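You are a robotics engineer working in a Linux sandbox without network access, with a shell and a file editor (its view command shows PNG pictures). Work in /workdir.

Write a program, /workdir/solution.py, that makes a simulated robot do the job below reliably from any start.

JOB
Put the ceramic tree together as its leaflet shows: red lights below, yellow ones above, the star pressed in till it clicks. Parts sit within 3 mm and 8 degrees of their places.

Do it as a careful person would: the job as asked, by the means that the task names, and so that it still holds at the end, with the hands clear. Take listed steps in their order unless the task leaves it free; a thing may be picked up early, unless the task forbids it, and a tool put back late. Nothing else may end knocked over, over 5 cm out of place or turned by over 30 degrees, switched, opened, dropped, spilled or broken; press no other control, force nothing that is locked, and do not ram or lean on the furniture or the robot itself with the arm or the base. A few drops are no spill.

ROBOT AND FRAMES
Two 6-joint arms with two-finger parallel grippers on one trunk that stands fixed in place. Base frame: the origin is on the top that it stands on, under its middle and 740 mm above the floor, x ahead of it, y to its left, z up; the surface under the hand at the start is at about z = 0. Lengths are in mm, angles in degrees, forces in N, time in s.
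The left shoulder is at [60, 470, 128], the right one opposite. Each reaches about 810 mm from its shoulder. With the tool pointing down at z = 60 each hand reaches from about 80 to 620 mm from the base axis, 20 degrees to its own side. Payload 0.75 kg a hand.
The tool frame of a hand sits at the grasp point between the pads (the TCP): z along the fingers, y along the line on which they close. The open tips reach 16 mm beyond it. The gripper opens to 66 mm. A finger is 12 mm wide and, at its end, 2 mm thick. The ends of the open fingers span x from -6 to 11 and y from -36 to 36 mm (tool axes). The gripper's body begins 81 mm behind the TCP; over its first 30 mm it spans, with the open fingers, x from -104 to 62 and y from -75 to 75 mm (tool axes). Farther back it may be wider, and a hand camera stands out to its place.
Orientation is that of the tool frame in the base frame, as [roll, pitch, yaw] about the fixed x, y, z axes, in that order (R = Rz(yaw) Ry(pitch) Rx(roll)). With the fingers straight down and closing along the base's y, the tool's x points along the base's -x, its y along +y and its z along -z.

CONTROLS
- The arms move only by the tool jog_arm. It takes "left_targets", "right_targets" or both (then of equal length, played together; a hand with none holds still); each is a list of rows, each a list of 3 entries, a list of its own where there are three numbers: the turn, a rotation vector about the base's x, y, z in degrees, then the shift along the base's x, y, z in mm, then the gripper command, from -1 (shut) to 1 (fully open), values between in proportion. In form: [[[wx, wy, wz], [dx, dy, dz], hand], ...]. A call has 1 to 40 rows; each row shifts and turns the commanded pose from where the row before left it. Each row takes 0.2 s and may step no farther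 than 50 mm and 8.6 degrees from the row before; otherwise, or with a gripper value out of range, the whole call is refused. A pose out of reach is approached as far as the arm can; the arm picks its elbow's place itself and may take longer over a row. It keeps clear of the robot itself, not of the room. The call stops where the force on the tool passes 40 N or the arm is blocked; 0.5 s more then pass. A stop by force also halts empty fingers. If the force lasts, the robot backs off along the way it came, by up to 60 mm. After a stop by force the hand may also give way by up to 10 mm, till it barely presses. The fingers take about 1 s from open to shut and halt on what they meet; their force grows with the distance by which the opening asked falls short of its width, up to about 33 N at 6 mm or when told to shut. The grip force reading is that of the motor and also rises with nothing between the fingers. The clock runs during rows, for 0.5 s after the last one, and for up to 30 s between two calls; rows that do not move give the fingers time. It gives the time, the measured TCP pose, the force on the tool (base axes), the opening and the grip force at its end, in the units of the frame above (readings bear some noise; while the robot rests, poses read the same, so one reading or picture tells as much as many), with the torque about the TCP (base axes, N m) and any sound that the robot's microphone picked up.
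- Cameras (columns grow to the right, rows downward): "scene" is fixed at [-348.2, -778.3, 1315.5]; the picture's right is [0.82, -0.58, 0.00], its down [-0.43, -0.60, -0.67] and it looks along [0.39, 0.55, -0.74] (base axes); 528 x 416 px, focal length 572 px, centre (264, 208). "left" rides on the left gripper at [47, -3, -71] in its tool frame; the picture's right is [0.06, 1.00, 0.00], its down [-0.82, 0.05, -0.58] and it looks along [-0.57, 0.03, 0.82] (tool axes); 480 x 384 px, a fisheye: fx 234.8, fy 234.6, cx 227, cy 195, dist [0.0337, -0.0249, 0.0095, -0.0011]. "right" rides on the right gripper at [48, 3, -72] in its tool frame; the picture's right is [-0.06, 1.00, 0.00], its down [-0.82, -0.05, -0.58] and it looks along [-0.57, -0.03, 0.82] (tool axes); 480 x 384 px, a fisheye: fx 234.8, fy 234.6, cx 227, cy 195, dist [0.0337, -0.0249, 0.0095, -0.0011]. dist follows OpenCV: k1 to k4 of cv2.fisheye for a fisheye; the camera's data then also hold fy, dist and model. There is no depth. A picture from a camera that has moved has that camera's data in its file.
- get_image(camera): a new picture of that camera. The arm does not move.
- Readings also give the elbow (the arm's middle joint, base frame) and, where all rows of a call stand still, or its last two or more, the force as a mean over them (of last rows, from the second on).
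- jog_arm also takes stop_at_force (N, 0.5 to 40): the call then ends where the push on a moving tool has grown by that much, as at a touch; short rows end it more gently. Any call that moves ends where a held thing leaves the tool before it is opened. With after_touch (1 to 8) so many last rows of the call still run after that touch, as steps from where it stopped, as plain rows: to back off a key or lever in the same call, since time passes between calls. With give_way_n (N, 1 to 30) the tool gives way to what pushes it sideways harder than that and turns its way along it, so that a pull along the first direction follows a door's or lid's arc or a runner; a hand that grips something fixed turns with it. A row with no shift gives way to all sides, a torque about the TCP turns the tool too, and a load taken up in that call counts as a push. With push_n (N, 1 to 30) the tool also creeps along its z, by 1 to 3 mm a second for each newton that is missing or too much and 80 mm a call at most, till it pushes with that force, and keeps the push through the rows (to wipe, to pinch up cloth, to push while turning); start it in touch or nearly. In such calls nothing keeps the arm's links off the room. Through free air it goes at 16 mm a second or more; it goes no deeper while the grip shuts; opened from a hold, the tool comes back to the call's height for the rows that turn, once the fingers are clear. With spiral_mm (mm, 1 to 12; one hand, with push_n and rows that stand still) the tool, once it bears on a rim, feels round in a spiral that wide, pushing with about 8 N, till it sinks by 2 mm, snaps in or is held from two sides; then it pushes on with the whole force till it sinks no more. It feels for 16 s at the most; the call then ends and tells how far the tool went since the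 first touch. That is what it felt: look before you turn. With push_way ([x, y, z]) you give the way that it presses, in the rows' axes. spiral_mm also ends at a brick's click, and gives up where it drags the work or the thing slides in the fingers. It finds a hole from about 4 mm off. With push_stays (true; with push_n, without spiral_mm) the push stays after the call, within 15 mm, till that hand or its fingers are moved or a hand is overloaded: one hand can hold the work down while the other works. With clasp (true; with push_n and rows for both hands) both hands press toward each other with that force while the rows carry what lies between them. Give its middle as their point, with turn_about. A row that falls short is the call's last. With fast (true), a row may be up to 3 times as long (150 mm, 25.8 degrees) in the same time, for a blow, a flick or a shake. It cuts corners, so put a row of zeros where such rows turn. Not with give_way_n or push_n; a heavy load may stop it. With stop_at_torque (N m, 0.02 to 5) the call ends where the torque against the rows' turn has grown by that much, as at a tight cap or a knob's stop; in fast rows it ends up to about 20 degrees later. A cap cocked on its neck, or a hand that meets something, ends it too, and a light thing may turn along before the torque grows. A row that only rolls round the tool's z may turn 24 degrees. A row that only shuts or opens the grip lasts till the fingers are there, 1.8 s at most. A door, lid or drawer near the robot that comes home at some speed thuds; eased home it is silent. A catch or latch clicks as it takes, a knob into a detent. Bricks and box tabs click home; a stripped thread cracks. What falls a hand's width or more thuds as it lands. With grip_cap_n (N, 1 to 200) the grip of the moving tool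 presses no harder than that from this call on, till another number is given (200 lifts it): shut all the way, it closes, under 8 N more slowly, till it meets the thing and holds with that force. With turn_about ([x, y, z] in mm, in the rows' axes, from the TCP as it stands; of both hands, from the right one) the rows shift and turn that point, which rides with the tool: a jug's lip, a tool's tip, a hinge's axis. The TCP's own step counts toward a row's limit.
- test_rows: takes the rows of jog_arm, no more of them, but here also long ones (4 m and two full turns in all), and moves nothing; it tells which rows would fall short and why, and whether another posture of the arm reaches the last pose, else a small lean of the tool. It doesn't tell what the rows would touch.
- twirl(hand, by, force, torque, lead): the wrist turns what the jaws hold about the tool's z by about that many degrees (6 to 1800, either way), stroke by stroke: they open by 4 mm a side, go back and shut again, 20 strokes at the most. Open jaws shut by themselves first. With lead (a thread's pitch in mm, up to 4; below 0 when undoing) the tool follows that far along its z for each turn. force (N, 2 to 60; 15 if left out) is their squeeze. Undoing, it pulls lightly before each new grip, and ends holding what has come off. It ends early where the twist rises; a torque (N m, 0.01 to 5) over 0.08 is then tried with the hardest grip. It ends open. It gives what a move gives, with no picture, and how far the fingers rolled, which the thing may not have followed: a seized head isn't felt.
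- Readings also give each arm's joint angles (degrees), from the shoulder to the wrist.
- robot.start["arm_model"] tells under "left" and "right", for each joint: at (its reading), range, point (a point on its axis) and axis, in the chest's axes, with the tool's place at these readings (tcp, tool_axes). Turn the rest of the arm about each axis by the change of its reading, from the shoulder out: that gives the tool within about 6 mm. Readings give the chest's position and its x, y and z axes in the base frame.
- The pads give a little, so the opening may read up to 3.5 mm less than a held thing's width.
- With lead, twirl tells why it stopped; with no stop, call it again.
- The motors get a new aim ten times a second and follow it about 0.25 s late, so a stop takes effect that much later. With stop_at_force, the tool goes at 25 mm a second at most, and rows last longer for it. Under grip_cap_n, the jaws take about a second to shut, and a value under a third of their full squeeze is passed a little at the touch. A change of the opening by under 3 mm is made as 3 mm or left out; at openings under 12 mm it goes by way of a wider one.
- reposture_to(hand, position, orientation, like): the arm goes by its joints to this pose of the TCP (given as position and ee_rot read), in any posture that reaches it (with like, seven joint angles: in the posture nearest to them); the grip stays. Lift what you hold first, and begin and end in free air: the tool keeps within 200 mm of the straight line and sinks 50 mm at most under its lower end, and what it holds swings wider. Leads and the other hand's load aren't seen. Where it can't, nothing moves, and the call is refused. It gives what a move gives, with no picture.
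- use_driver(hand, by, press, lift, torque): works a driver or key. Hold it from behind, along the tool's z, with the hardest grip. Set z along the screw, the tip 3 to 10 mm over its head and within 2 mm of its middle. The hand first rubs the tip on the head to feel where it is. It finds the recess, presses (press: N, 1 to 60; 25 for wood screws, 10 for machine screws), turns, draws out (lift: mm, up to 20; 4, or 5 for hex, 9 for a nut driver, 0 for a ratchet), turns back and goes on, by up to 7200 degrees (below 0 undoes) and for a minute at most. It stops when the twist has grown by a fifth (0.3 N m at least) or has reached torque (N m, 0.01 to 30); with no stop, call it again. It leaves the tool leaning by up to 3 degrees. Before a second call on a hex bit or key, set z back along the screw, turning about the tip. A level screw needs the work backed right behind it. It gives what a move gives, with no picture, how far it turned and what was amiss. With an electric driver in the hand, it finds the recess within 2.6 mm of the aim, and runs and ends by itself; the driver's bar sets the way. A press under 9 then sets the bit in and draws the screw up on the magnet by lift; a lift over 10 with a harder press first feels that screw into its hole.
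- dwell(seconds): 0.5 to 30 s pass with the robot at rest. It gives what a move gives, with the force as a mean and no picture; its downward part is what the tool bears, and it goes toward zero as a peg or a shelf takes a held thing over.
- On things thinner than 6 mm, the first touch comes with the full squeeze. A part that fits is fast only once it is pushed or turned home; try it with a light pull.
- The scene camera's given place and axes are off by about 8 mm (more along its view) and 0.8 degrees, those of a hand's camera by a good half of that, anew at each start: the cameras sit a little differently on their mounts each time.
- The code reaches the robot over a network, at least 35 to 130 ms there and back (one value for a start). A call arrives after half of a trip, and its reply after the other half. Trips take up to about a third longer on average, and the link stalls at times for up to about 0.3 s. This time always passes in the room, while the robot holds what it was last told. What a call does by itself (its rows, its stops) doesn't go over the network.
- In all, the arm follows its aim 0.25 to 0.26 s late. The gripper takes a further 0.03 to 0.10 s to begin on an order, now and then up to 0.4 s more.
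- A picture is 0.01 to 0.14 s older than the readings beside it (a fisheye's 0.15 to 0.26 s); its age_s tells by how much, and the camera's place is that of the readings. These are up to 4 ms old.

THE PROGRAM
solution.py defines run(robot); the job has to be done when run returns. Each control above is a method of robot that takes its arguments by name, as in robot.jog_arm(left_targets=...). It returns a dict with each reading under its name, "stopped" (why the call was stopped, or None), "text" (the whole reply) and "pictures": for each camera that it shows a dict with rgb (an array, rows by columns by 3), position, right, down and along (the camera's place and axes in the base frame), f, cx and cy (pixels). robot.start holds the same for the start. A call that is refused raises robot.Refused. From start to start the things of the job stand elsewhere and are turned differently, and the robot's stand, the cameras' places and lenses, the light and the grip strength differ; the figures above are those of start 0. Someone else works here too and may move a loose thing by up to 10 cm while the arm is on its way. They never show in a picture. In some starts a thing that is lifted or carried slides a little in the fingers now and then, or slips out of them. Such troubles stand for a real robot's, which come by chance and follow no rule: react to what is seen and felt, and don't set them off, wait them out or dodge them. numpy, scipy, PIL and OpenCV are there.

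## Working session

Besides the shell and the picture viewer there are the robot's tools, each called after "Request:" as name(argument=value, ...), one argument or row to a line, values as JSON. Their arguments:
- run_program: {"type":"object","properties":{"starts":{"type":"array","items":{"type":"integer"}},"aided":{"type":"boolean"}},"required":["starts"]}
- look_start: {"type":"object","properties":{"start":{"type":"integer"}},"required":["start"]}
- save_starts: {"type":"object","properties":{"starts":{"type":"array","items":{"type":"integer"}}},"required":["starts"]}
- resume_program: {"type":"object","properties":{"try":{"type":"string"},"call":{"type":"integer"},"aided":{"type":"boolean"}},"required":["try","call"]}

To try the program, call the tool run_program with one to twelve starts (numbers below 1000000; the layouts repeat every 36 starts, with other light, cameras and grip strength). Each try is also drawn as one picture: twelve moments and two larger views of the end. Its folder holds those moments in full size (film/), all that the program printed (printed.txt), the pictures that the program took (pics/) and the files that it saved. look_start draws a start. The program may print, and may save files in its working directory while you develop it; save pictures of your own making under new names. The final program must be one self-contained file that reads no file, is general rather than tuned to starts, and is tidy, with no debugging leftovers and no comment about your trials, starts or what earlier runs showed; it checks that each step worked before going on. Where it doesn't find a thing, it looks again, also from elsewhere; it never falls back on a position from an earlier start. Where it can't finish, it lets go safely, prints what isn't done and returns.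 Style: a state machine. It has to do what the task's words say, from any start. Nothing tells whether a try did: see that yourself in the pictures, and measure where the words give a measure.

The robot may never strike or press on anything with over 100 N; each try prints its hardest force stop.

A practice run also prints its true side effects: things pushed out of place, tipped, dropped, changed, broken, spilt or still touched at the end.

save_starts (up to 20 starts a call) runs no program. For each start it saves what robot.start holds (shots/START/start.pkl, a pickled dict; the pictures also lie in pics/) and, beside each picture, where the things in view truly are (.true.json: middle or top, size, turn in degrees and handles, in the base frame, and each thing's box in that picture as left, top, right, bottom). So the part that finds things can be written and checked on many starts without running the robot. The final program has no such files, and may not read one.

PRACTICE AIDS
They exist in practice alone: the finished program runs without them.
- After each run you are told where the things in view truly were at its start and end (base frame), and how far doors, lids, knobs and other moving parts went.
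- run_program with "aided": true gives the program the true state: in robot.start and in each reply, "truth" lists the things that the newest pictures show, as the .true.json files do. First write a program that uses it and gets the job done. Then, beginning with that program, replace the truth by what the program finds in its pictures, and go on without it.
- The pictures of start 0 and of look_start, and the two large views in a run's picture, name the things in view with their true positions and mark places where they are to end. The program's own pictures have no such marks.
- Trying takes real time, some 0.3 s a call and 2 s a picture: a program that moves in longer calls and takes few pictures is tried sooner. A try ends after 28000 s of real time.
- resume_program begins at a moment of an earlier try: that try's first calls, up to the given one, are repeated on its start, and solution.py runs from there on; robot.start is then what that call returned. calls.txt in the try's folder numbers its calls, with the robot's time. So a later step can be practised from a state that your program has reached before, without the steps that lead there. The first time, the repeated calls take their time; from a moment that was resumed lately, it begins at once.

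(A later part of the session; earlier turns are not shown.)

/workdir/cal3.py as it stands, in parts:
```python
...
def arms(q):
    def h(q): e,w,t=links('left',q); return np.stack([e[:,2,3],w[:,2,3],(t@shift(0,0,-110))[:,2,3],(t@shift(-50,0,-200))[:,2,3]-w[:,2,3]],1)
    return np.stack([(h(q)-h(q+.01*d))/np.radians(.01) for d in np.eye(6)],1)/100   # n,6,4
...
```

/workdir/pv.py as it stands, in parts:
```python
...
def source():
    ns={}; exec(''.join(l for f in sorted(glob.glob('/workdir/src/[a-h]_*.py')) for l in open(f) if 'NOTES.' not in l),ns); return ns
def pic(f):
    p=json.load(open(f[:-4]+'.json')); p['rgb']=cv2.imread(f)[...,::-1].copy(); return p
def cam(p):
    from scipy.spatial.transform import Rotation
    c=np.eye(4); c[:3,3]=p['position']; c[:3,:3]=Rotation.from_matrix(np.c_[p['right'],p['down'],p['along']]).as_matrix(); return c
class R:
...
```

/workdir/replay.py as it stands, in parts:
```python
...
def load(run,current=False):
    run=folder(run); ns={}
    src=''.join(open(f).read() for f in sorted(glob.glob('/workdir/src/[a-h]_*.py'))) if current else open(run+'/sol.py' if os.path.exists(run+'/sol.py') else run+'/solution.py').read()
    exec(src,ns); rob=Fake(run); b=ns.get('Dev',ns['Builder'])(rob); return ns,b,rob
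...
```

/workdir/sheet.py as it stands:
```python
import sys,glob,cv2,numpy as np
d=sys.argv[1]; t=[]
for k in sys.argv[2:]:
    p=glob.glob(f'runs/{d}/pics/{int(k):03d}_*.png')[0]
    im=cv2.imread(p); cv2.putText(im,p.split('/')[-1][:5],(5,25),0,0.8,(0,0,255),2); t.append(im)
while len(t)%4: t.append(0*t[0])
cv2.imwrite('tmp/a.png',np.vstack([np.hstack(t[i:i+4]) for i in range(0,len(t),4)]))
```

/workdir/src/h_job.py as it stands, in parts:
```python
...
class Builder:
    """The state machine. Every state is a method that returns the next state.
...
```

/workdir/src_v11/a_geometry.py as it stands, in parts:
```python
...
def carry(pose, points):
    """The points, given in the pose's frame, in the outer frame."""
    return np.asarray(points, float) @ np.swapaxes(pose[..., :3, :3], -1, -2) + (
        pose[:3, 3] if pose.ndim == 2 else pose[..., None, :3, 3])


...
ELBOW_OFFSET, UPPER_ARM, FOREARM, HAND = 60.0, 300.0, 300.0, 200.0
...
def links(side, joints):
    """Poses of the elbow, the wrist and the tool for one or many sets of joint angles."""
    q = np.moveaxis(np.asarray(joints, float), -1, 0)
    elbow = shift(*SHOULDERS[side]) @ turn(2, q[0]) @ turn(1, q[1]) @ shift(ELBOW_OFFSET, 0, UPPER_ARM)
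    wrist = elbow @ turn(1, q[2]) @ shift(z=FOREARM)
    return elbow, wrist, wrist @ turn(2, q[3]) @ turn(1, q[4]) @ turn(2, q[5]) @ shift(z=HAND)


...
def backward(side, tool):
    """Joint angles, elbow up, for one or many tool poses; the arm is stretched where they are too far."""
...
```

View /workdir/tmp/a1.png

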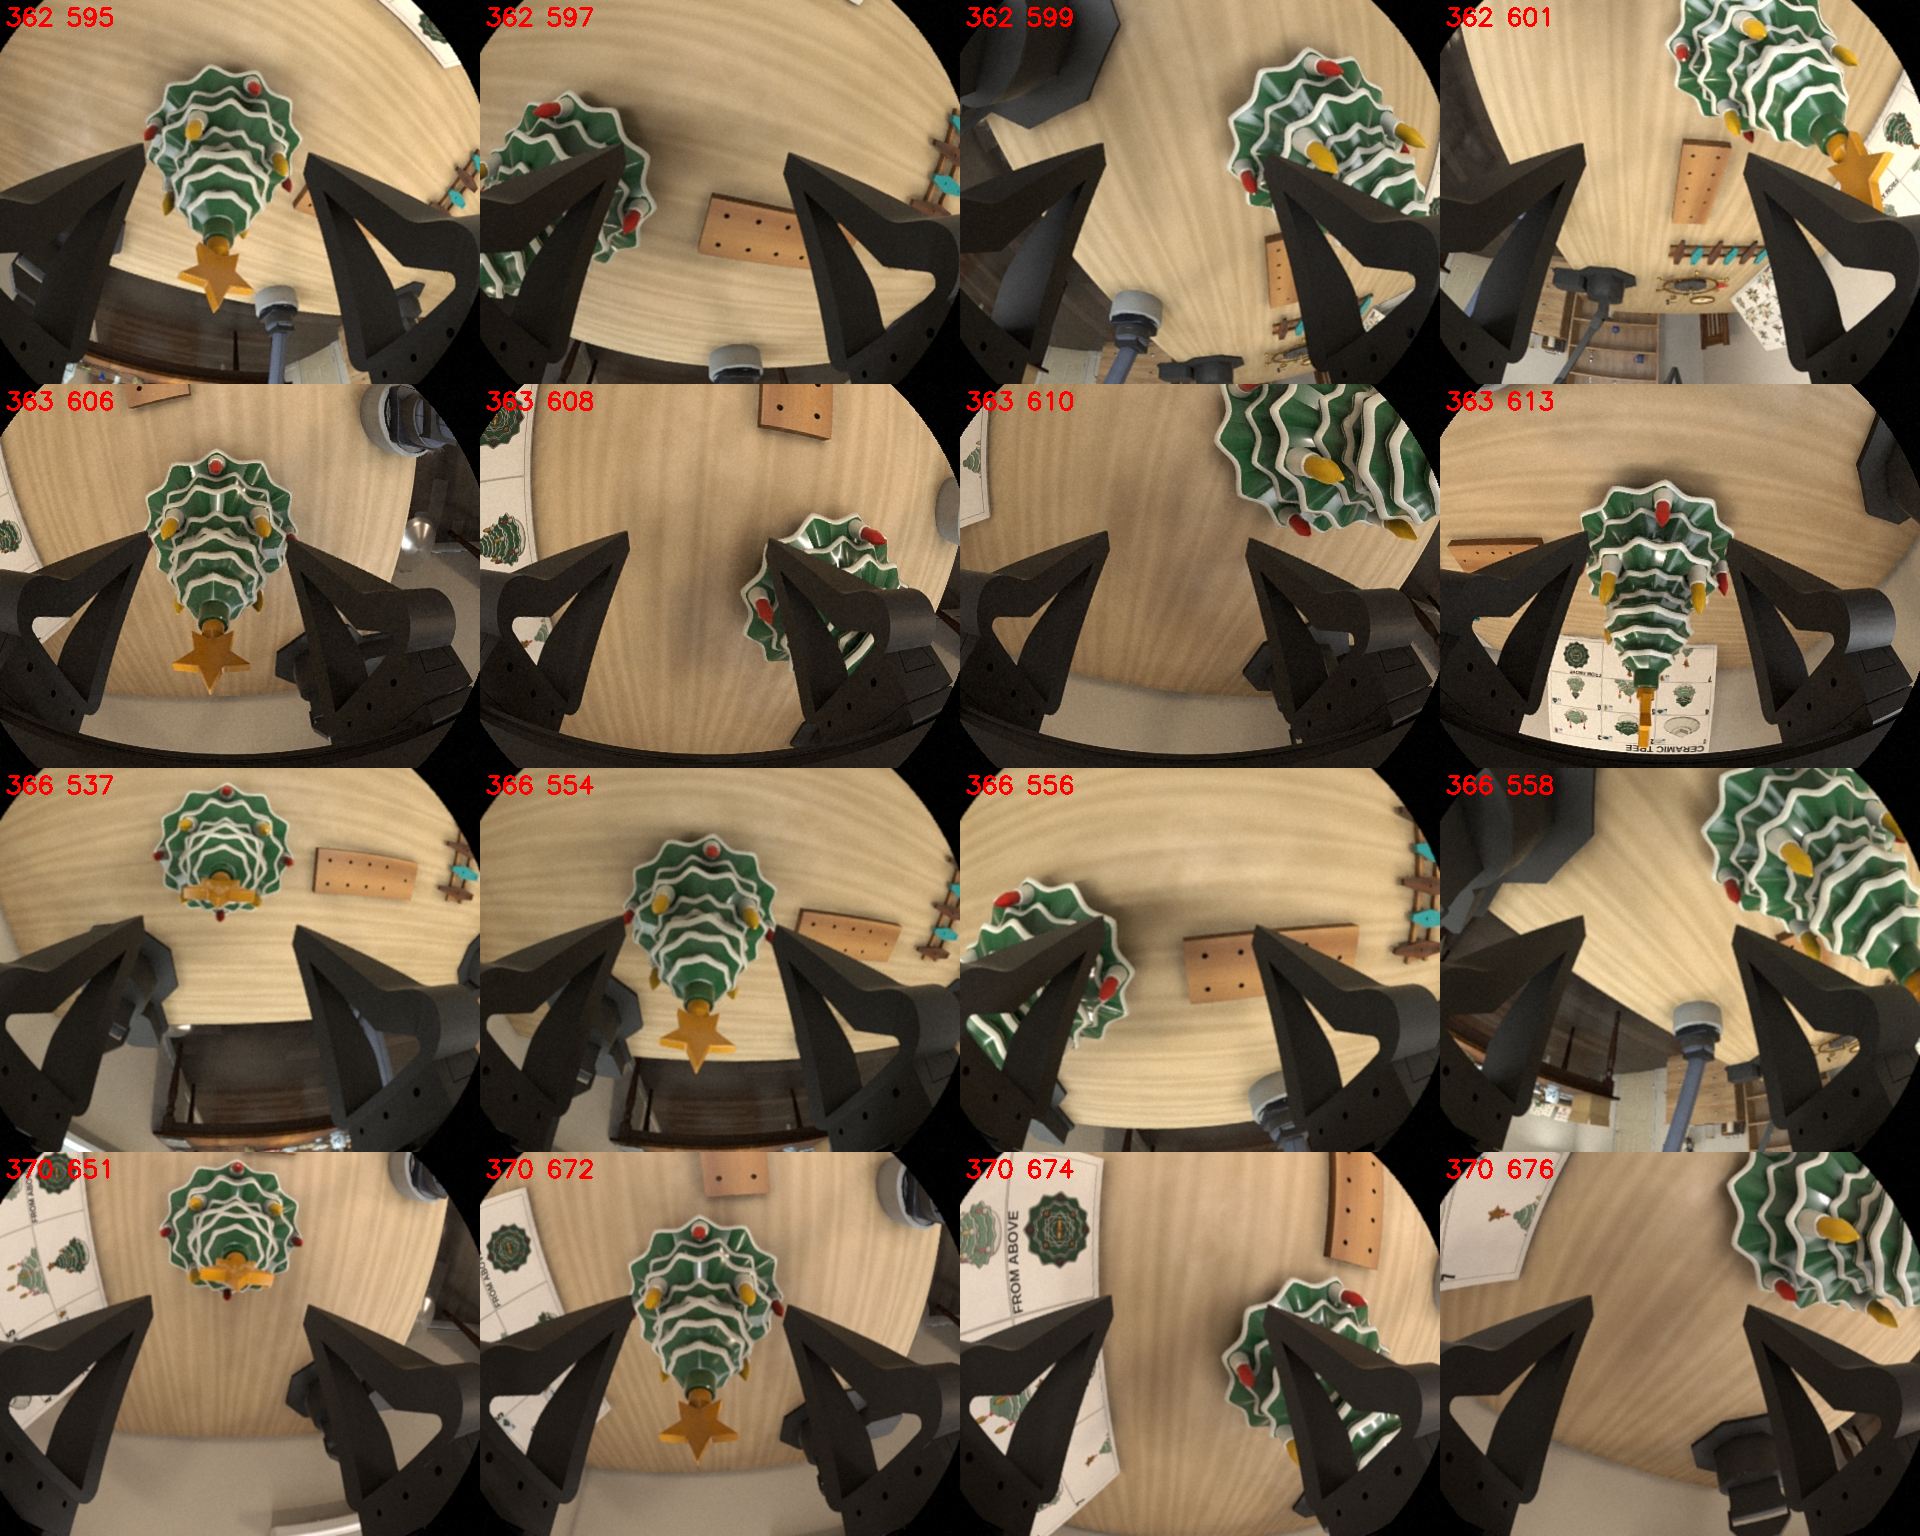

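```bash
cd /workdir && cat src/g_planner.py
```

```text
# ---------------------------------------------------------------------------------- planning

HOVER, FLATTEST_HAND = 45.0, 55.0
HAND_OUTLINE = np.array([(2, 30, -12), (-5, 45, -47), (47, 0, -82), (0, 60, -92), (-100, 8, -110)])
SHOULDER_ZONE = ((134, 96), (75, 130))  # radii and heights of upright cylinders


def hand_points(opening):
    """Points on the outside of the hand, in the tool's frame."""
    fingers = [(x, side * (opening / 2 + thickness), 16 - back) for back in (0, 6, 13, 22, 34, 50, 72)
               for side in (-1, 1) for thickness in (0, 2 + 0.43 * back)
               for x in np.linspace(-1 - 0.36 * back, 9 + 0.2 * back, 3)]
    body = [(x, y, z) for z, count in ((-81, 7), (-111, 3))
            for x in np.linspace(-104, 62, count) for y in np.linspace(-75, 75, count)]
    cameras = [(x, y, z) for x, z in ((30, -60), (68, -60), (-120, -110), (-120, -150)) for y in (-22, 0, 22)]
    return np.array(fingers + body + cameras)


def shoulder_gap(side, tools):
    """For each tool pose, how far the hand stays outside the zone that the robot keeps free round its shoulder."""
    points = carry(tools, np.r_[HAND_OUTLINE, HAND_OUTLINE * [1, -1, 1]])
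    distance = length(points[..., :2] - SHOULDERS[side][:2])
    return np.min([np.maximum(distance - radius, points[..., 2] - height) for radius, height in SHOULDER_ZONE], (0, -1))


def loaded_hand_points(arm):
    points = hand_points(arm.opening)
    return points if arm.load is None else np.r_[points, carry(arm.load.in_hand, arm.load.shape.hull)]


def swaying(arm, tools):
    """A cost for each tool pose in which a held tier leans, since it may swing in the fingers then."""
    return 12 * (1 - (tools @ arm.load.in_hand)[:, 2, 2]) if arm.holds_tier else np.zeros(len(tools))


def loftiness(arm, tools):
    """A cost for each tool pose in which a held tier hangs high, since ceramics are best carried low."""
    return np.clip((tools @ arm.load.in_hand)[:, 2, 3] / 25 - 2, 0, 5) if arm.holds_tier else np.zeros(len(tools))


def holds_of(part, grip):
    """The tool's poses, in the part's frame, for taking it as it rests, and how awkward each one is."""
    if part.lies:
        pads = carry(part.shape.lying, grip.lying)
        foot = part.pose @ inverse(part.shape.lying) @ shift(*pads[:2], 1.5 + part.propped) @ turn(2, grip.aslant)
        yaws, tilts = (0, 180), (-40, -30, -15, 0, 15, 30, 40, 50)
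    else:
        foot = part.pose @ shift(z=grip.standing)
        yaws = np.arange(0, 360, grip.step)
        tilts = (-70, -77, -84, -91) if part.toppled else (-25, -12, 0, 12, 20, 30, 40)
    holds, costs = [], []
    for tilt in tilts:
        height = 5 * abs(np.sin(np.radians(tilt))) + 3.5 * np.cos(np.radians(tilt))
        holds += [inverse(part.pose) @ foot @ shift(z=height) @ hand_down(yaw, tilt) @ shift(*-PADS) for yaw in yaws]
        costs += [(tilt / (70 if part.toppled else 30 if tilt > 0 else 20)) ** 2 / 2] * len(yaws)
    return np.array(holds), np.array(costs)


def on_rim(shape, holds):
    """For each hold, the pose in which the part is let go, in the frame of its rest.

    A tier that is held from its side is stood on its rim, to keep the hand off the table; it settles from there.
    """
    back = -np.moveaxis(holds[..., :3, 2], -1, 0)
    excess = np.maximum(np.degrees(np.arccos(back[2].clip(-1, 1))) - FLATTEST_HAND, 0) * isinstance(shape, Scalloped)
    pivot = turn(2, heading(back)) @ shift(6 - shape.radius)
    return pivot @ turn(1, -excess) @ inverse(pivot)


class Way(NamedTuple):
    cost: float
    risk: float
    corners: np.ndarray
    path: np.ndarray


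class Planner:
    """Chooses an arm's poses and ways by how near they come to its limits and to the things around.

    It shuns poses like the `tried` ones, in which something has gone wrong.
    """

    MARGINS = ((0, 0), (2, 4), (5, 12), (9, 22))  # in cells sideways and in mm upward
    MARGIN_COSTS = np.array([10.0, 1.2, 0.3, 0.06])
    AROUND_LINKS = np.array([(0, 0, -42), (45, 0, 0), (-45, 0, 0), (0, 45, 0), (0, -45, 0)])
    MAKESHIFT_COST, FAILURE_COST, RELAY_COST, WORST_COST = 2.0, 4.0, 6.0, 45.0

    def __init__(self, room, tried, without=None):
        self.tried, heights = tried, room.heights(without)
        free, base, self.sill = heights == 0, room.part(BASE), room.sill
        if base:
            self.axis = base.pose[:2, 3]
            free &= length(CELLS - self.axis) > LARGE.radius + 20
        self.clearance = CELL * cv2.distanceTransform(free.astype(np.uint8), cv2.DIST_L2, 5)
        self.maps = np.dstack([cv2.dilate(heights + np.float32(rise) * (heights > 0), disc(cells))
                               for cells, rise in self.MARGINS])

    def crowding(self, arm, joints, points, sag=0.0):
        """A cost for each set of joint angles, from the arm's links and from these points of its tool."""
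        elbow, wrist, tools = links(arm.side, joints)
        centres = np.concatenate([carry(elbow, [(-ELBOW_OFFSET, 0, 0), (0, 0, 0)]),
                                  between(elbow[:, :3, 3], wrist[:, :3, 3], 5)[1:].swapaxes(0, 1)], 1)
        points = np.concatenate([carry(arm.tool_at(joints), np.r_[points, self.AROUND_LINKS - [0, 0, 150]]),
                                 (centres[:, :, None] + self.AROUND_LINKS).reshape(len(joints), -1, 3)], 1)
        touching = self.maps[cell_of(points)] > points[..., 2:] - sag
        touching[..., 0] |= ((points > self.sill[0]) & (points < self.sill[1])).all(-1)
        return (np.sqrt(touching.sum(1)) @ self.MARGIN_COSTS
                + 12 * np.square(np.clip(1 - shoulder_gap(arm.side, tools) / 10, 0, 2)))

    def cost(self, arm, tools, points, sag=0.0):
        """A cost for each tool pose; it is infinite where the arm cannot take it."""
        joints = arm.joints_for(tools)
        costs = strain(joints)
        possible = np.isfinite(costs)
        if possible.any():
            costs[possible] += self.crowding(arm, joints[possible], points, sag)
            for tool in self.tried:
                gaps = twist(inverse(tool) @ tools[possible])
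                costs[possible] += 3 * np.exp(-np.square(gaps / (70, 70, 70, 40, 40, 40)).sum(-1))
        return costs

    def visit(self, arm, grip, tools):
        """A cost for going down to each of these poses with the fingers just open for the grip."""
        points = hand_points(grip.width + grip.spare)
        return self.cost(arm, tools, points) + strain(arm.joints_for(shift(z=HOVER) @ tools))

    def pick(self, arm, part, grip):
        """The arm's possible holds on the part, with their costs."""
        holds, costs = holds_of(part, grip)
        costs += self.visit(arm, grip, part.pose @ holds) + self.MAKESHIFT_COST * (grip != part.shape.grip)
        costs += self.FAILURE_COST * min(part.failures.count(grip), 3) * part.lies
        return holds[np.isfinite(costs)], costs[np.isfinite(costs)]

    def place(self, arm, shape, poses, holds):
        """A cost for every pose (rows) and every hold (columns); a hand that points upward is shunned."""
        tools = poses[:, None] @ holds
        return self.visit(arm, shape.grip, tools) + 4 * np.square(np.maximum(tools[..., 2, 2] + 0.6, 0))

    def mounting(self, arm, shape, seats, holds):
        """As `place`, for seats on the tree.

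        A peg is aimed best where the camera has the socket well in view and looks down on it at a slant:
        neither along the peg nor from over the tree's top.
        """
        costs = self.place(arm, shape, seats, holds)
        if isinstance(shape, Peg):
            cameras, radial = holds @ arm.mount, seats[:, None, :2, 3] - self.axis
            eyes, steepness = cameras[:, :3, 3], unit(cameras[:, :3, 3])[:, 2]
            in_view = (steepness > 0.3) & (unit(carry(inverse(cameras), [(0, 0, -25)]))[:, 0, 2] > 0.84)
            inward = -((carry(seats, eyes) - seats[:, None, :3, 3])[..., :2] * radial).sum(-1) / (length(radial) + 5)
            costs += np.where(in_view, 6 * (1 - steepness) ** 2 + 3 * (steepness > END_ON), np.inf)
            return costs + 8 * np.clip((inward - 12) / 30, 0, 1)
        return np.where(-holds[:, 2, 2] > np.cos(np.radians(FLATTEST_HAND)), costs, np.inf)

    def direct(self, arm, part, seats, holds, costs):
        """The cost and the hold of the cheapest way for this arm to bring the part to one of its seats."""
        totals = costs + self.mounting(arm, part.shape, seats, holds).min(0)
        return totals.min(), holds[totals.argmin()]

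    def free_spots(self, shape, arms):
        """Spots on the bare table with room for the shape, and within easy reach of the arms."""
        awkward = np.max([np.abs(length(CELLS - SHOULDERS[arm.side][:2]) - 420) for arm in arms], 0)
        merit = np.minimum(self.clearance - shape.radius, 45) - np.maximum(awkward - 100, 0) / 3
        merit[(self.clearance < shape.radius + 6) | (CELLS[..., 0] < 110)] = -np.inf
        for _ in range(14):
            if merit.max() > -np.inf:
                spot = CELLS[np.unravel_index(merit.argmax(), merit.shape)]
                merit[length(CELLS - spot) < 35] = -np.inf
                yield spot

    def relay(self, giver, taker, part, seats, holds, costs):
        """The cost, the giver's hold and the resting pose of the cheapest way with a stop on the table."""
        shape = part.shape
        rest = shape.lying if part.lies else np.eye(4)
        rest = shift(*-carry(rest, shape.middle)[:2]) @ rest
        later_holds, later_costs = holds_of(Part(shape, rest), shape.grip)
        later_costs = later_costs + self.mounting(taker, shape, seats, later_holds).min(0)
        rests = np.array([shift(*spot) @ turn(2, yaw) @ rest
                          for spot in self.free_spots(shape, (giver, taker)) for yaw in range(0, 360, 20)])
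        if not len(rests):
            return np.inf, None, None
        now, later = np.argsort(costs)[:8], np.argsort(later_costs)[:16]
        giving = costs[now] + self.place(giver, shape, rests, on_rim(shape, holds[now]) @ holds[now])
        taking = later_costs[later] + self.place(taker, shape, rests, later_holds[later])
        room = self.clearance[cell_of(carry(rests, [shape.middle])[:, 0])] - shape.radius
        totals = giving.min(1) + taking.min(1) + 12 / room
        best = totals.argmin()
        return totals[best], holds[now][giving[best].argmin()], rests[best]

    def viewpoint(self, arm, points, distance, earlier=(), facing=(0, 0, 1)):
        """The tool's pose for a slanting look at points that face this way, unlike the earlier poses."""
        middle = points.mean(0)
        bearing, slant, aside, tilt = (grid.ravel() for grid in np.meshgrid(
            np.arange(0, 360, 20), (22, 35, 48, 58), (-60, -30, 0, 30, 60), (-12, 0, 15, 30)))
        eyes = middle + distance * (turn(2, bearing) @ turn(1, -slant))[:, :3, 2]
        tools = hand_down(bearing + aside, tilt)
        tools[:, :3, 3] = eyes - tools[:, :3, :3] @ arm.mount[:3, 3]
        looking = (tools @ arm.mount)[:, :3, 2]
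        off_axis = np.degrees(np.arccos((looking * (middle - eyes) / distance).sum(1).clip(-1, 1)))
        sight = middle + (eyes - middle)[:, None] * np.linspace(0.15, 0.8, 12)[:, None]
        hidden = 1 - arm.would_see(tools, points)
        costs = (self.cost(arm, tools, loaded_hand_points(arm), sag=15) + swaying(arm, tools) + loftiness(arm, tools)
                 + 6 * hidden + 10 * (hidden > 0.6) + 0.3 * ((slant - 35) / 13) ** 2 + 0.4 * (off_axis / 30) ** 2
                 + 3 * (self.maps[..., 1][cell_of(sight)] > sight[..., 2])[:, 2:].any(1)
                 + 20 * np.maximum(0.45 - unit(eyes - middle) @ facing, 0)
                 + np.abs(arm.joints_for(tools) - arm.joints).max(1) / 150)
        for tool in earlier:
            costs += 4 * np.exp(-(length(eyes - carry(tool, arm.mount[:3, 3])) / (0.6 * distance)) ** 2)
        if costs.min() > 14 and distance < 450:
            return self.viewpoint(arm, points, distance + 50, earlier, facing)
        return tools[costs.argmin()]

    def way(self, arm, tool):
        """Joint angles, one set for each row, to this pose: up as far as needed, across, and down.

        Where each such way comes near to something, its upper corners are varied till one is clear.
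        """
        start, points = arm.tool, loaded_hand_points(arm)

        def judged(corners):
            corners = np.clip(corners, JOINT_MIN, JOINT_MAX)
            corners[0], corners[1:-1] = arm.joints, np.clip(corners[1:-1], JOINT_MIN + 6, JOINT_MAX - 6)
            path = paced(arm.side, corners)
            dense = between(np.r_[[arm.joints], path[:-1]], path, 3)[1:].reshape(-1, 6)
            risk = self.crowding(arm, dense, points, sag=12).sum() + 0.05 * swaying(arm, arm.tool_at(dense)).sum()
            return Way(risk + 0.25 * len(path), risk, corners, path)

        def arch(rise):
            level = min(start[2, 3], tool[2, 3]) + rise
            up, down = (arm.joints_for(np.array([shift(z=share * max(level - pose[2, 3], 0)) @ pose
                                                 for share in (0, 0.5, 1)])) for pose in (start, tool))
            return np.r_[up, [(up[-1] + down[-1]) / 2], down[::-1]]

        best = min((judged(arch(rise)) for rise in (0, 25, 50, 80, 120, 170, 230)), key=lambda way: way.cost)
        dice = np.random.default_rng(0)
        for count in range(300):
            if best.risk < 6:
                break
            change = dice.normal(0, (8, 8, 10, 18, 15, 20)) * dice.uniform(0.2, 1.3)
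            bump = np.maximum(1 - np.abs(np.arange(7) - 2 - count % 3) / 2, 0)
            best = min(best, judged(best.corners + bump[:, None] * change), key=lambda way: way.cost)
        NOTES.extend([f'[risk {best.risk:.0f}]'] * int(best.risk > 12))
        return best.path
```

```bash
cd /workdir && sed -n '/^class Room/,/def part/p' src/f_room.py; grep -n "sill\|wall" src/*.py; sed -n '95,165p' runs/052_start365/calls.txt | awk '{printf "%s:%s%s ",$1,$2,($4=="get_image"?"*":"")}'; python3 sheet.py 052_start365 042 044 047 059 098 103 132 134; python3 - <<'E'
import cv2,numpy as np
a=cv2.imread('/workdir/tmp/a.png')
f=[cv2.imread('/workdir/runs/052_start365/film/'+n) for n in ('03_128s.png','04_203s.png','05_253s.png')]
r=np.hstack([cv2.resize(x,(640,504)) for x in f]); cv2.imwrite('/workdir/tmp/a.png',np.vstack([a,r]))
E
```

```text
class Room:
    """The parts, and the heights of everything else around them."""

    TIMBER_HEIGHT, CLUTTER_HEIGHT, LEAFLET_SLOPE, LEAFLET_HEIGHT = 18, 55, 2.0, 280
    NEAREST_LEAFLET, NEAREST_WALL = 470, 625
    NEAR_RIGHT_CORNER = (-75, -330)  # of the work area; behind it is the table's edge, right of it another kit

    def __init__(self):
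        self.parts = []
        self.bare, self.timber, self.block, self.near_brass = np.zeros((4,) + CELLS.shape[:2], bool)
        self.block_votes = np.zeros(CELLS.shape[:2])  # for a wooden block on each cell, less those against
        self.false_places = []
        self.wall = self.NEAREST_WALL

    @property
    def sill(self):
        """Two corners of a box round the window sill, which juts out from the left wall."""
        return np.array([(-500, self.wall - 66, 225), (290, 1000, 340)])

    def part(self, shape):
src/f_room.py:73:        self.wall = self.NEAREST_WALL
src/f_room.py:76:    def sill(self):
src/f_room.py:77:        """Two corners of a box round the window sill, which juts out from the left wall."""
src/f_room.py:78:        return np.array([(-500, self.wall - 66, 225), (290, 1000, 340)])
src/f_room.py:90:        """Take note of the base or of a tier; one that stands on the table shows that the wall is farther off."""
src/f_room.py:92:        self.wall = max(self.wall, pose[1, 3] + shape.radius + 50 * (lean(pose) < 4))
src/f_room.py:178:        heights[(y > self.wall) | (np.hypot(np.maximum(x, 0), y) < 30 + np.clip(-x, 0, 25))] = 1000
src/g_planner.py:92:        free, base, self.sill = heights == 0, room.part(BASE), room.sill
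src/g_planner.py:108:        touching[..., 0] |= ((points > self.sill[0]) & (points < self.sill[1])).all(-1)
95:218.3 96:219.4 97:220.4 98:221.5 99:222.6 100:223.6 101:224.7 102:225.7 103:226.8 104:227.9 105:229.3 106:231.0 107:232.8 108:238.9 109:239.0* 110:241.1 111:241.3* 112:243.2 113:244.2 114:245.3 115:246.4 116:247.4 117:248.4 118:249.5 119:251.0 120:252.8 121:252.9* 122:260.6 123:260.7* 124:262.2 125:263.3 126:263.4* 127:264.7 128:265.7 129:266.8 130:267.8 131:268.9 132:269.9 133:271.0 134:272.0 135:272.2* 136:273.4 137:273.6* 138:274.7 139:274.9* 140:276.4 141:278.1 142:279.9 143:280.1* 144:288.8 145:297.6 146:300.0 147:300.1* 148:304.2 149:304.4* 150:306.3 151:307.4 152:308.4 153:309.5 154:310.5 155:311.6 156:312.7 157:314.3 158:316.0 159:316.1* 160:319.8 161:319.9* 162:321.4 163:322.5 164:322.6* 165:323.8 
```

View /workdir/tmp/a.png

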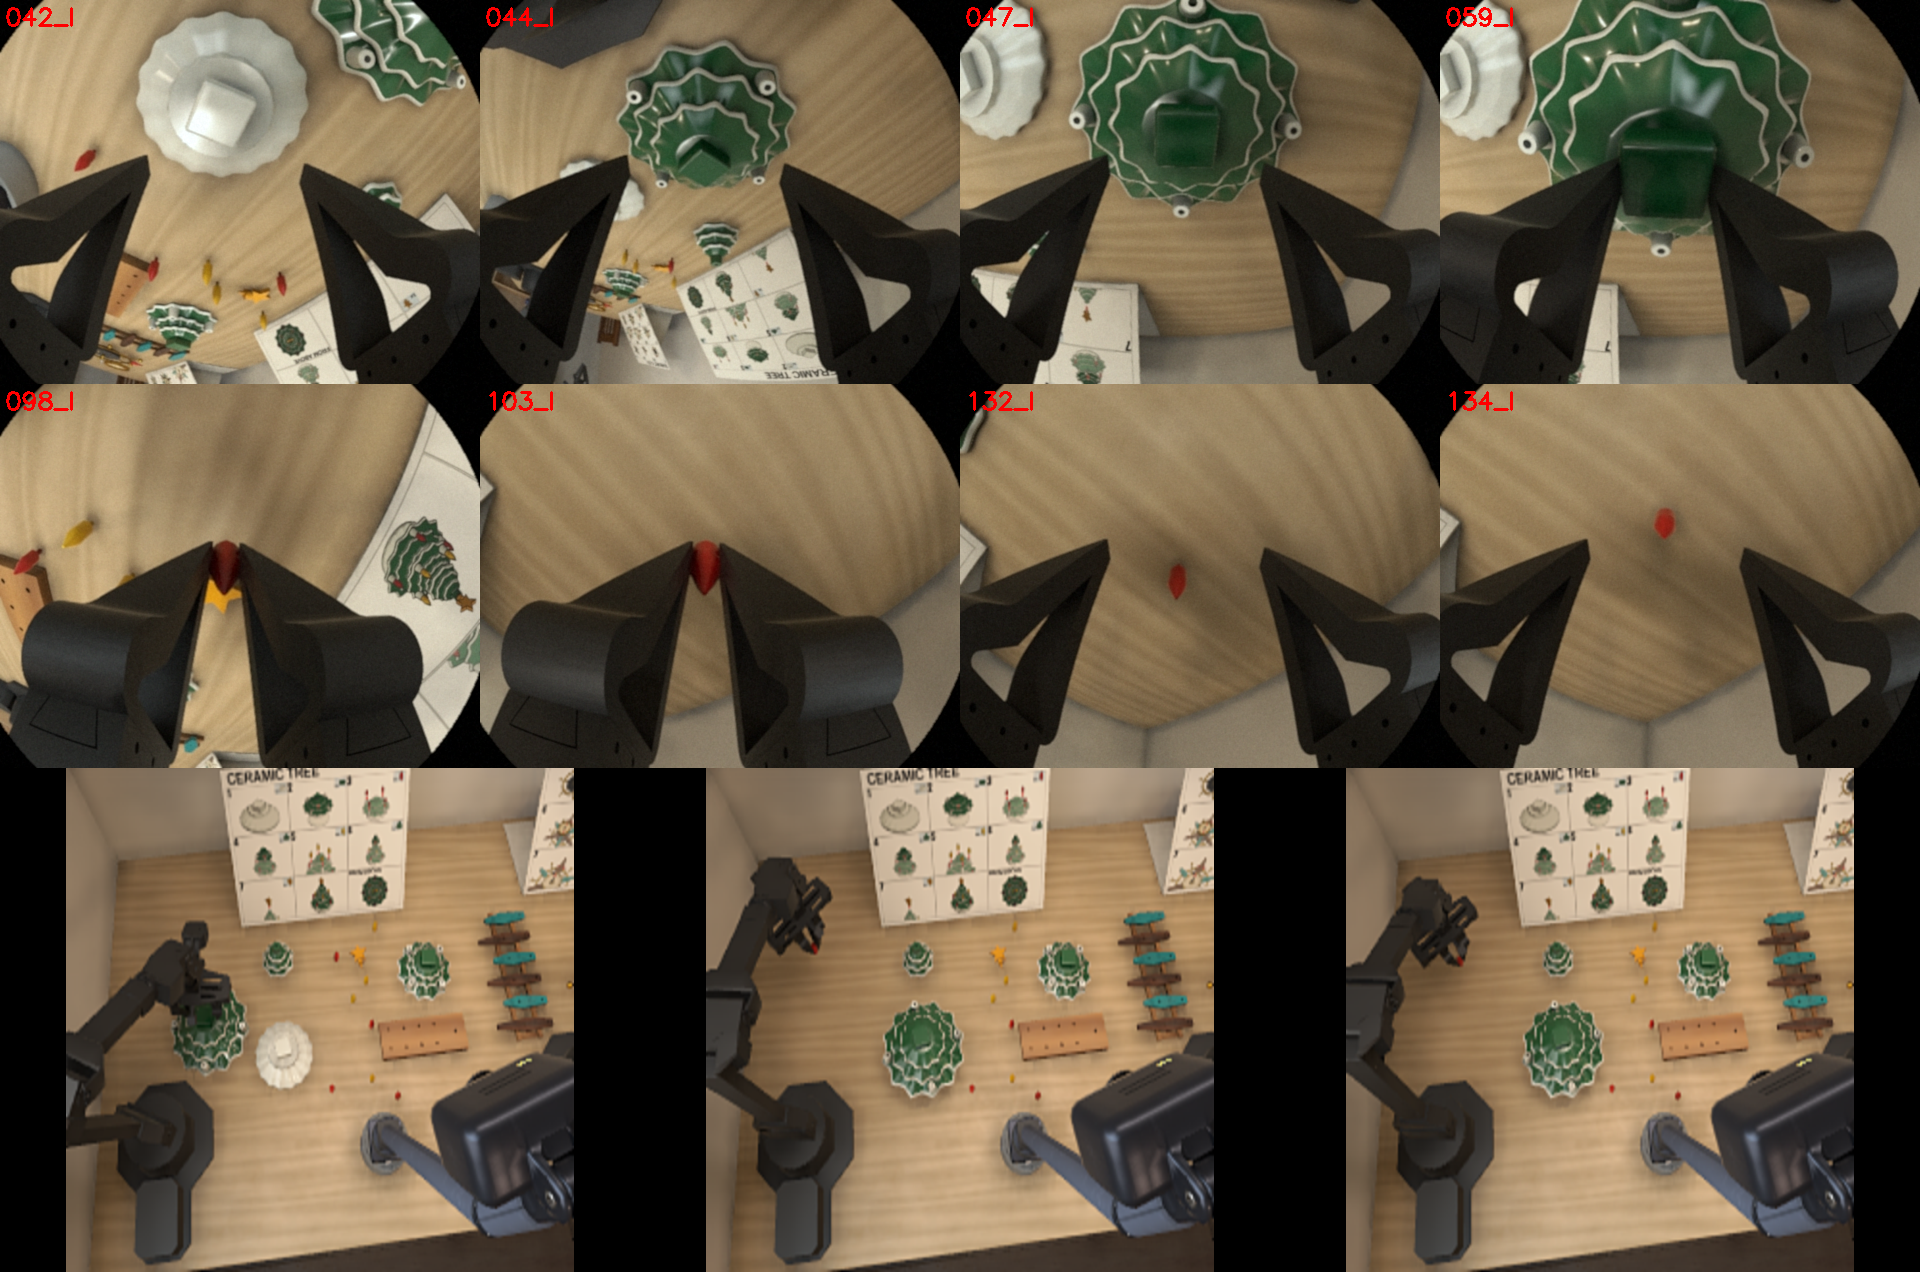

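Request:
save_starts(
  starts=[365],
)

```text
shots/365: start.pkl, pics/000_scene.true.json, pics/000_right.true.json, pics/000_left.true.json
```

```bash
cd /workdir && export OMP_NUM_THREADS=1 OPENBLAS_NUM_THREADS=1; cat > k5.py <<'E'
from pv import *
ns=source(); globals().update({k:v for k,v in ns.items() if not k.startswith('__')})
rob=R(); rob.start=pickle.load(open('shots/365/start.pkl','rb')); b=Builder(rob)
for f in sorted(glob.glob('runs/052_start365/pics/*left.png')):
    n=int(os.path.basename(f)[:3])
    if 80<n<345:
        t=cam(pic(f))@np.linalg.inv(b.arms['left'].mount); j=backward('left',t); e,w,_=links('left',j)
        print(n,'tcp',t[:3,3].round(),'elbow',e[:3,3].round(),'knee',carry(e,(-ELBOW_OFFSET,0,0)).round(),'joints',j.round())
E
python3 k5.py; awk 'NR>=60 && NR<=310 {printf "%s:%.1f%s ",$1,$2-p,($4=="get_image"?"*":"")} {p=$2}' runs/052_start365/calls.txt
```

```text
82 tcp [181. 206. 151.] elbow [ 63. 465. 434.] knee [ 35. 517. 424.] joints [-62. -10. 116.  -5.  75. 105.]
85 tcp [393.  96.  82.] elbow [205. 317. 350.] knee [171. 354. 382.] joints [-46.  32.  71.  -5.  78.  70.]
87 tcp [377.  62.  79.] elbow [205. 295. 333.] knee [175. 332. 369.] joints [-50.  37.  64.  -5.  81.  22.]
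98 tcp [374.  63.  78.] elbow [206. 294. 332.] knee [175. 331. 368.] joints [-50.  37.  64.  -5.  82.  24.]
103 tcp [379. 428.  74.] elbow [130. 465. 426.] knee [ 70. 469. 428.] joints [ -4.   2. 119.  -6.  62. -52.]
132 tcp [346. 404.  76.] elbow [103. 463. 431.] knee [ 44. 473. 428.] joints [-10.  -3. 125.  -6.  61. -53.]
134 tcp [380. 428.  74.] elbow [129. 464. 426.] knee [ 69. 469. 428.] joints [ -5.   2. 119.  -5.  61. -43.]
145 tcp [381. 430.  74.] elbow [131. 465. 426.] knee [ 71. 469. 428.] joints [ -4.   2. 118.  -6.  61. -46.]
147 tcp [112. 198. 140.] elbow [ 60. 470. 434.] knee [ 45. 527. 422.] joints [-75. -11. 120.  -6.  74. -88.]
150 tcp [113. 198. 109.] elbow [ 62. 463. 434.] knee [ 46. 520. 424.] joints [-75. -10. 125.  -6.  66. -89.]
160 tcp [112. 196.  95.] elbow [ 64. 454. 434.] knee [ 49. 511. 425.] joints [-75.  -8. 126.  -7.  63. -87.]
162 tcp [112. 197.  91.] elbow [ 65. 452. 434.] knee [ 49. 509. 426.] joints [-75.  -8. 126.  -7.  63. -87.]
164 tcp [112. 196.  90.] elbow [ 65. 451. 434.] knee [ 49. 509. 426.] joints [-75.  -8. 127.  -7.  62. -87.]
168 tcp [113. 196. 134.] elbow [ 60. 471. 434.] knee [ 44. 527. 422.] joints [-74. -11. 121.  -7.  72. -87.]
218 tcp [204.  37.  81.] elbow [122. 306. 379.] knee [102. 357. 403.] joints [-69.  24.  86.  -5.  72. -13.]
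221 tcp [225.   8.  81.] elbow [134. 281. 357.] knee [115. 329. 387.] joints [ -69.   30.   74.   -5.   76. -150.]
232 tcp [222.   7.  74.] elbow [136. 277. 353.] knee [117. 325. 385.] joints [ -69.   31.   74.   -5.   76. -147.]
236 tcp [259. 218. 138.] elbow [ 90. 438. 431.] knee [ 49. 482. 428.] joints [-48.  -3. 111.  -7.  74. 105.]
239 tcp [261. 216. 107.] elbow [ 95. 431. 430.] knee [ 55. 475. 428.] joints [-48.  -1. 116.  -6.  67. 103.]
247 tcp [261. 220.  92.] elbow [ 95. 431. 430.] knee [ 55. 476. 428.] joints [-48.  -2. 119.  -6.  62. 104.]
249 tcp [260. 220.  88.] elbow [ 97. 428. 429.] knee [ 57. 473. 428.] joints [-48.  -1. 119.  -6.  62. 104.]
251 tcp [261. 219.  86.] elbow [ 99. 427. 429.] knee [ 59. 472. 428.] joints [-48.  -0. 119.  -6.  62. 104.]
255 tcp [261. 219. 129.] elbow [ 86. 440. 432.] knee [ 47. 485. 428.] joints [-48.  -4. 114.  -6.  70. 103.]
258 tcp [127. -58. 103.] elbow [107. 268. 353.] knee [ 95. 318. 385.] joints [-77.  31.  70. -17.  71.  53.]
260 tcp [ 94. -38.  93.] elbow [142. 213. 273.] knee [130. 250. 320.] joints [-72.  50.  47. -40. 105. 118.]
271 tcp [ 94. -39.  92.] elbow [142. 215. 276.] knee [131. 252. 322.] joints [-72.  50.  49. -40. 104. 117.]
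275 tcp [183. 284. 144.] elbow [-90. 539. 386.] knee [-129.  557.  344.] joints [-25. -44. 153. -46.  55.  68.]
281 tcp [176. 280. 152.] elbow [-69. 517. 402.] knee [-113.  533.  365.] joints [-20. -38. 149. -49.  66.  90.]
284 tcp [182. 281. 118.] elbow [-47. 509. 412.] knee [-94. 526. 380.] joints [-20. -33. 154. -52.  59.  97.]
292 tcp [182. 282. 102.] elbow [-39. 505. 416.] knee [-87. 522. 385.] joints [-19. -31. 156. -55.  56. 101.]
295 tcp [182. 282.  99.] elbow [-35. 503. 417.] knee [-84. 520. 387.] joints [-19. -30. 157. -56.  56. 102.]
298 tcp [183. 282.  98.] elbow [-34. 503. 418.] knee [-83. 520. 387.] joints [-19. -30. 157. -56.  55. 102.]
302 tcp [182. 283. 143.] elbow [-69. 515. 402.] knee [-113.  530.  366.] joints [-19. -38. 151. -50.  64.  91.]
304 tcp [244. 249. 192.] elbow [ 60. 470. 434.] knee [ 12. 505. 422.] joints [-36. -11. 112. -20.  84. 103.]
306 tcp [ 326. -100.  151.] elbow [175. 263. 322.] knee [152. 303. 360.] joints [-61.  39.  50. -14.  64.  17.]
308 tcp [ 337. -142.  122.] elbow [205. 244. 275.] knee [184. 276. 321.] joints [-57.  50.  41. -34.  60.  45.]
319 tcp [ 335. -141.  113.] elbow [206. 241. 269.] knee [186. 273. 316.] joints [-58.  51.  40. -33.  62.  44.]
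321 tcp [300. 334. 144.] elbow [100. 456. 431.] knee [ 44. 476. 428.] joints [-19.  -3. 113. -14.  86. 149.]
323 tcp [199. 206. 212.] elbow [111. 428. 427.] knee [ 65. 466. 428.] joints [-40.   1. 103. -36. 103. 127.]
339 tcp [196. 205. 212.] elbow [112. 427. 427.] knee [ 66. 465. 428.] joints [-40.   1. 103. -37. 103. 127.]
60:1.0 61:1.1 62:1.4 63:1.7 64:1.4 65:0.2* 66:9.6 67:0.1* 68:4.9 69:0.2* 70:2.0 71:1.1 72:1.0 73:1.1 74:1.0 75:1.1 76:1.0 77:1.5 78:1.6 79:0.1* 80:1.6 81:9.1 82:2.2 83:0.1* 84:1.2 85:1.0 86:1.1 87:1.0 88:1.1 89:1.2 90:1.1 91:1.0 92:1.1 93:1.0 94:1.1 95:1.0 96:1.1 97:1.0 98:1.1 99:1.1 100:1.0 101:1.1 102:1.0 103:1.1 104:1.1 105:1.4 106:1.7 107:1.8 108:6.1 109:0.1* 110:2.1 111:0.2* 112:1.9 113:1.0 114:1.1 115:1.1 116:1.0 117:1.0 118:1.1 119:1.5 120:1.8 121:0.1* 122:7.7 123:0.1* 124:1.5 125:1.1 126:0.1* 127:1.3 128:1.0 129:1.1 130:1.0 131:1.1 132:1.0 133:1.1 134:1.0 135:0.2* 136:1.2 137:0.2* 138:1.1 139:0.2* 140:1.5 141:1.7 142:1.8 143:0.2* 144:8.7 145:8.8 146:2.4 147:0.1* 148:4.1 149:0.2* 150:1.9 151:1.1 152:1.0 153:1.1 154:1.0 155:1.1 156:1.1 157:1.6 158:1.7 159:0.1* 160:3.7 161:0.1* 162:1.5 163:1.1 164:0.1* 165:1.2 166:1.1 167:1.0 168:1.1 169:1.1 170:1.0 171:1.0 172:1.1 173:1.1 174:1.0 175:1.1 176:0.1* 177:1.2 178:0.1* 179:1.2 180:0.1* 181:1.6 182:1.7 183:1.9 184:0.1* 185:10.8 186:2.9 187:8.0 188:0.1* 189:9.0 190:2.0 191:0.2* 192:2.1 193:1.0 194:1.1 195:1.0 196:1.1 197:1.1 198:1.0 199:1.4 200:1.7 201:0.2* 202:8.9 203:8.1 204:0.1* 205:1.6 206:1.1 207:0.1* 208:1.2 209:1.0 210:1.1 211:1.0 212:1.1 213:1.1 214:1.0 215:0.2* 216:1.2 217:0.1* 218:1.1 219:0.2* 220:1.5 221:1.8 222:1.9 223:0.1* 224:8.5 225:0.1* 226:7.8 227:0.1* 228:2.0 229:1.0 230:1.1 231:1.0 232:1.1 233:1.1 234:1.0 235:1.1 236:1.6 237:1.7 238:0.1* 239:10.0 240:2.2 241:0.2* 242:1.6 243:1.0 244:1.2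 245:1.5 246:2.7 247:0.1* 248:1.6 249:1.1 250:0.1* 251:1.2 252:1.1 253:1.0 254:1.0 255:1.1 256:1.1 257:1.0 258:0.2* 259:1.2 260:1.0 261:0.2* 262:1.2 263:0.1* 264:1.6 265:1.8 266:1.9 267:0.1* 268:4.7 269:0.1* 270:5.9 271:0.2* 272:2.9 273:0.2* 274:1.5 275:1.1 276:1.0 277:1.1 278:1.1 279:1.0 280:1.1 281:1.6 282:1.7 283:0.1* 284:9.0 285:0.2* 286:4.4 287:0.2* 288:1.6 289:1.0 290:1.1 291:1.1 292:1.1 293:1.0 294:1.0 295:1.1 296:1.0 297:1.1 298:1.0 299:1.7 300:1.6 301:1.5 302:0.1* 303:19.7 304:3.8 305:8.4 306:0.2* 307:19.7 308:8.7 309:1.7 310:0.1* 
```

```bash
cd /workdir && cmp solution.py runs/052_start370/solution.py && echo "same as the last batch"; grep -n "open(\|pickle\|NOTES\|truth\|imwrite\|^import\|^from" solution.py; sed -n 1,16p solution.py
```

```text
same as the last batch
6:from typing import NamedTuple
8:import cv2
9:import numpy as np
10:from scipy.ndimage import gaussian_filter1d, median_filter
11:from scipy.spatial.transform import Rotation
"""Put the ceramic tree together: large tier, red lights, medium tier, yellow lights, small tier, star.

Lengths are in mm and angles in degrees. A pose is a 4 x 4 matrix in the base frame unless its
name says otherwise. A part's own frame has its origin under its middle and z along its axis.
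"""
from typing import NamedTuple

import cv2
import numpy as np
from scipy.ndimage import gaussian_filter1d, median_filter
from scipy.spatial.transform import Rotation


# ---------------------------------------------------------------------------------- geometry

def turn(axis, degrees):
```

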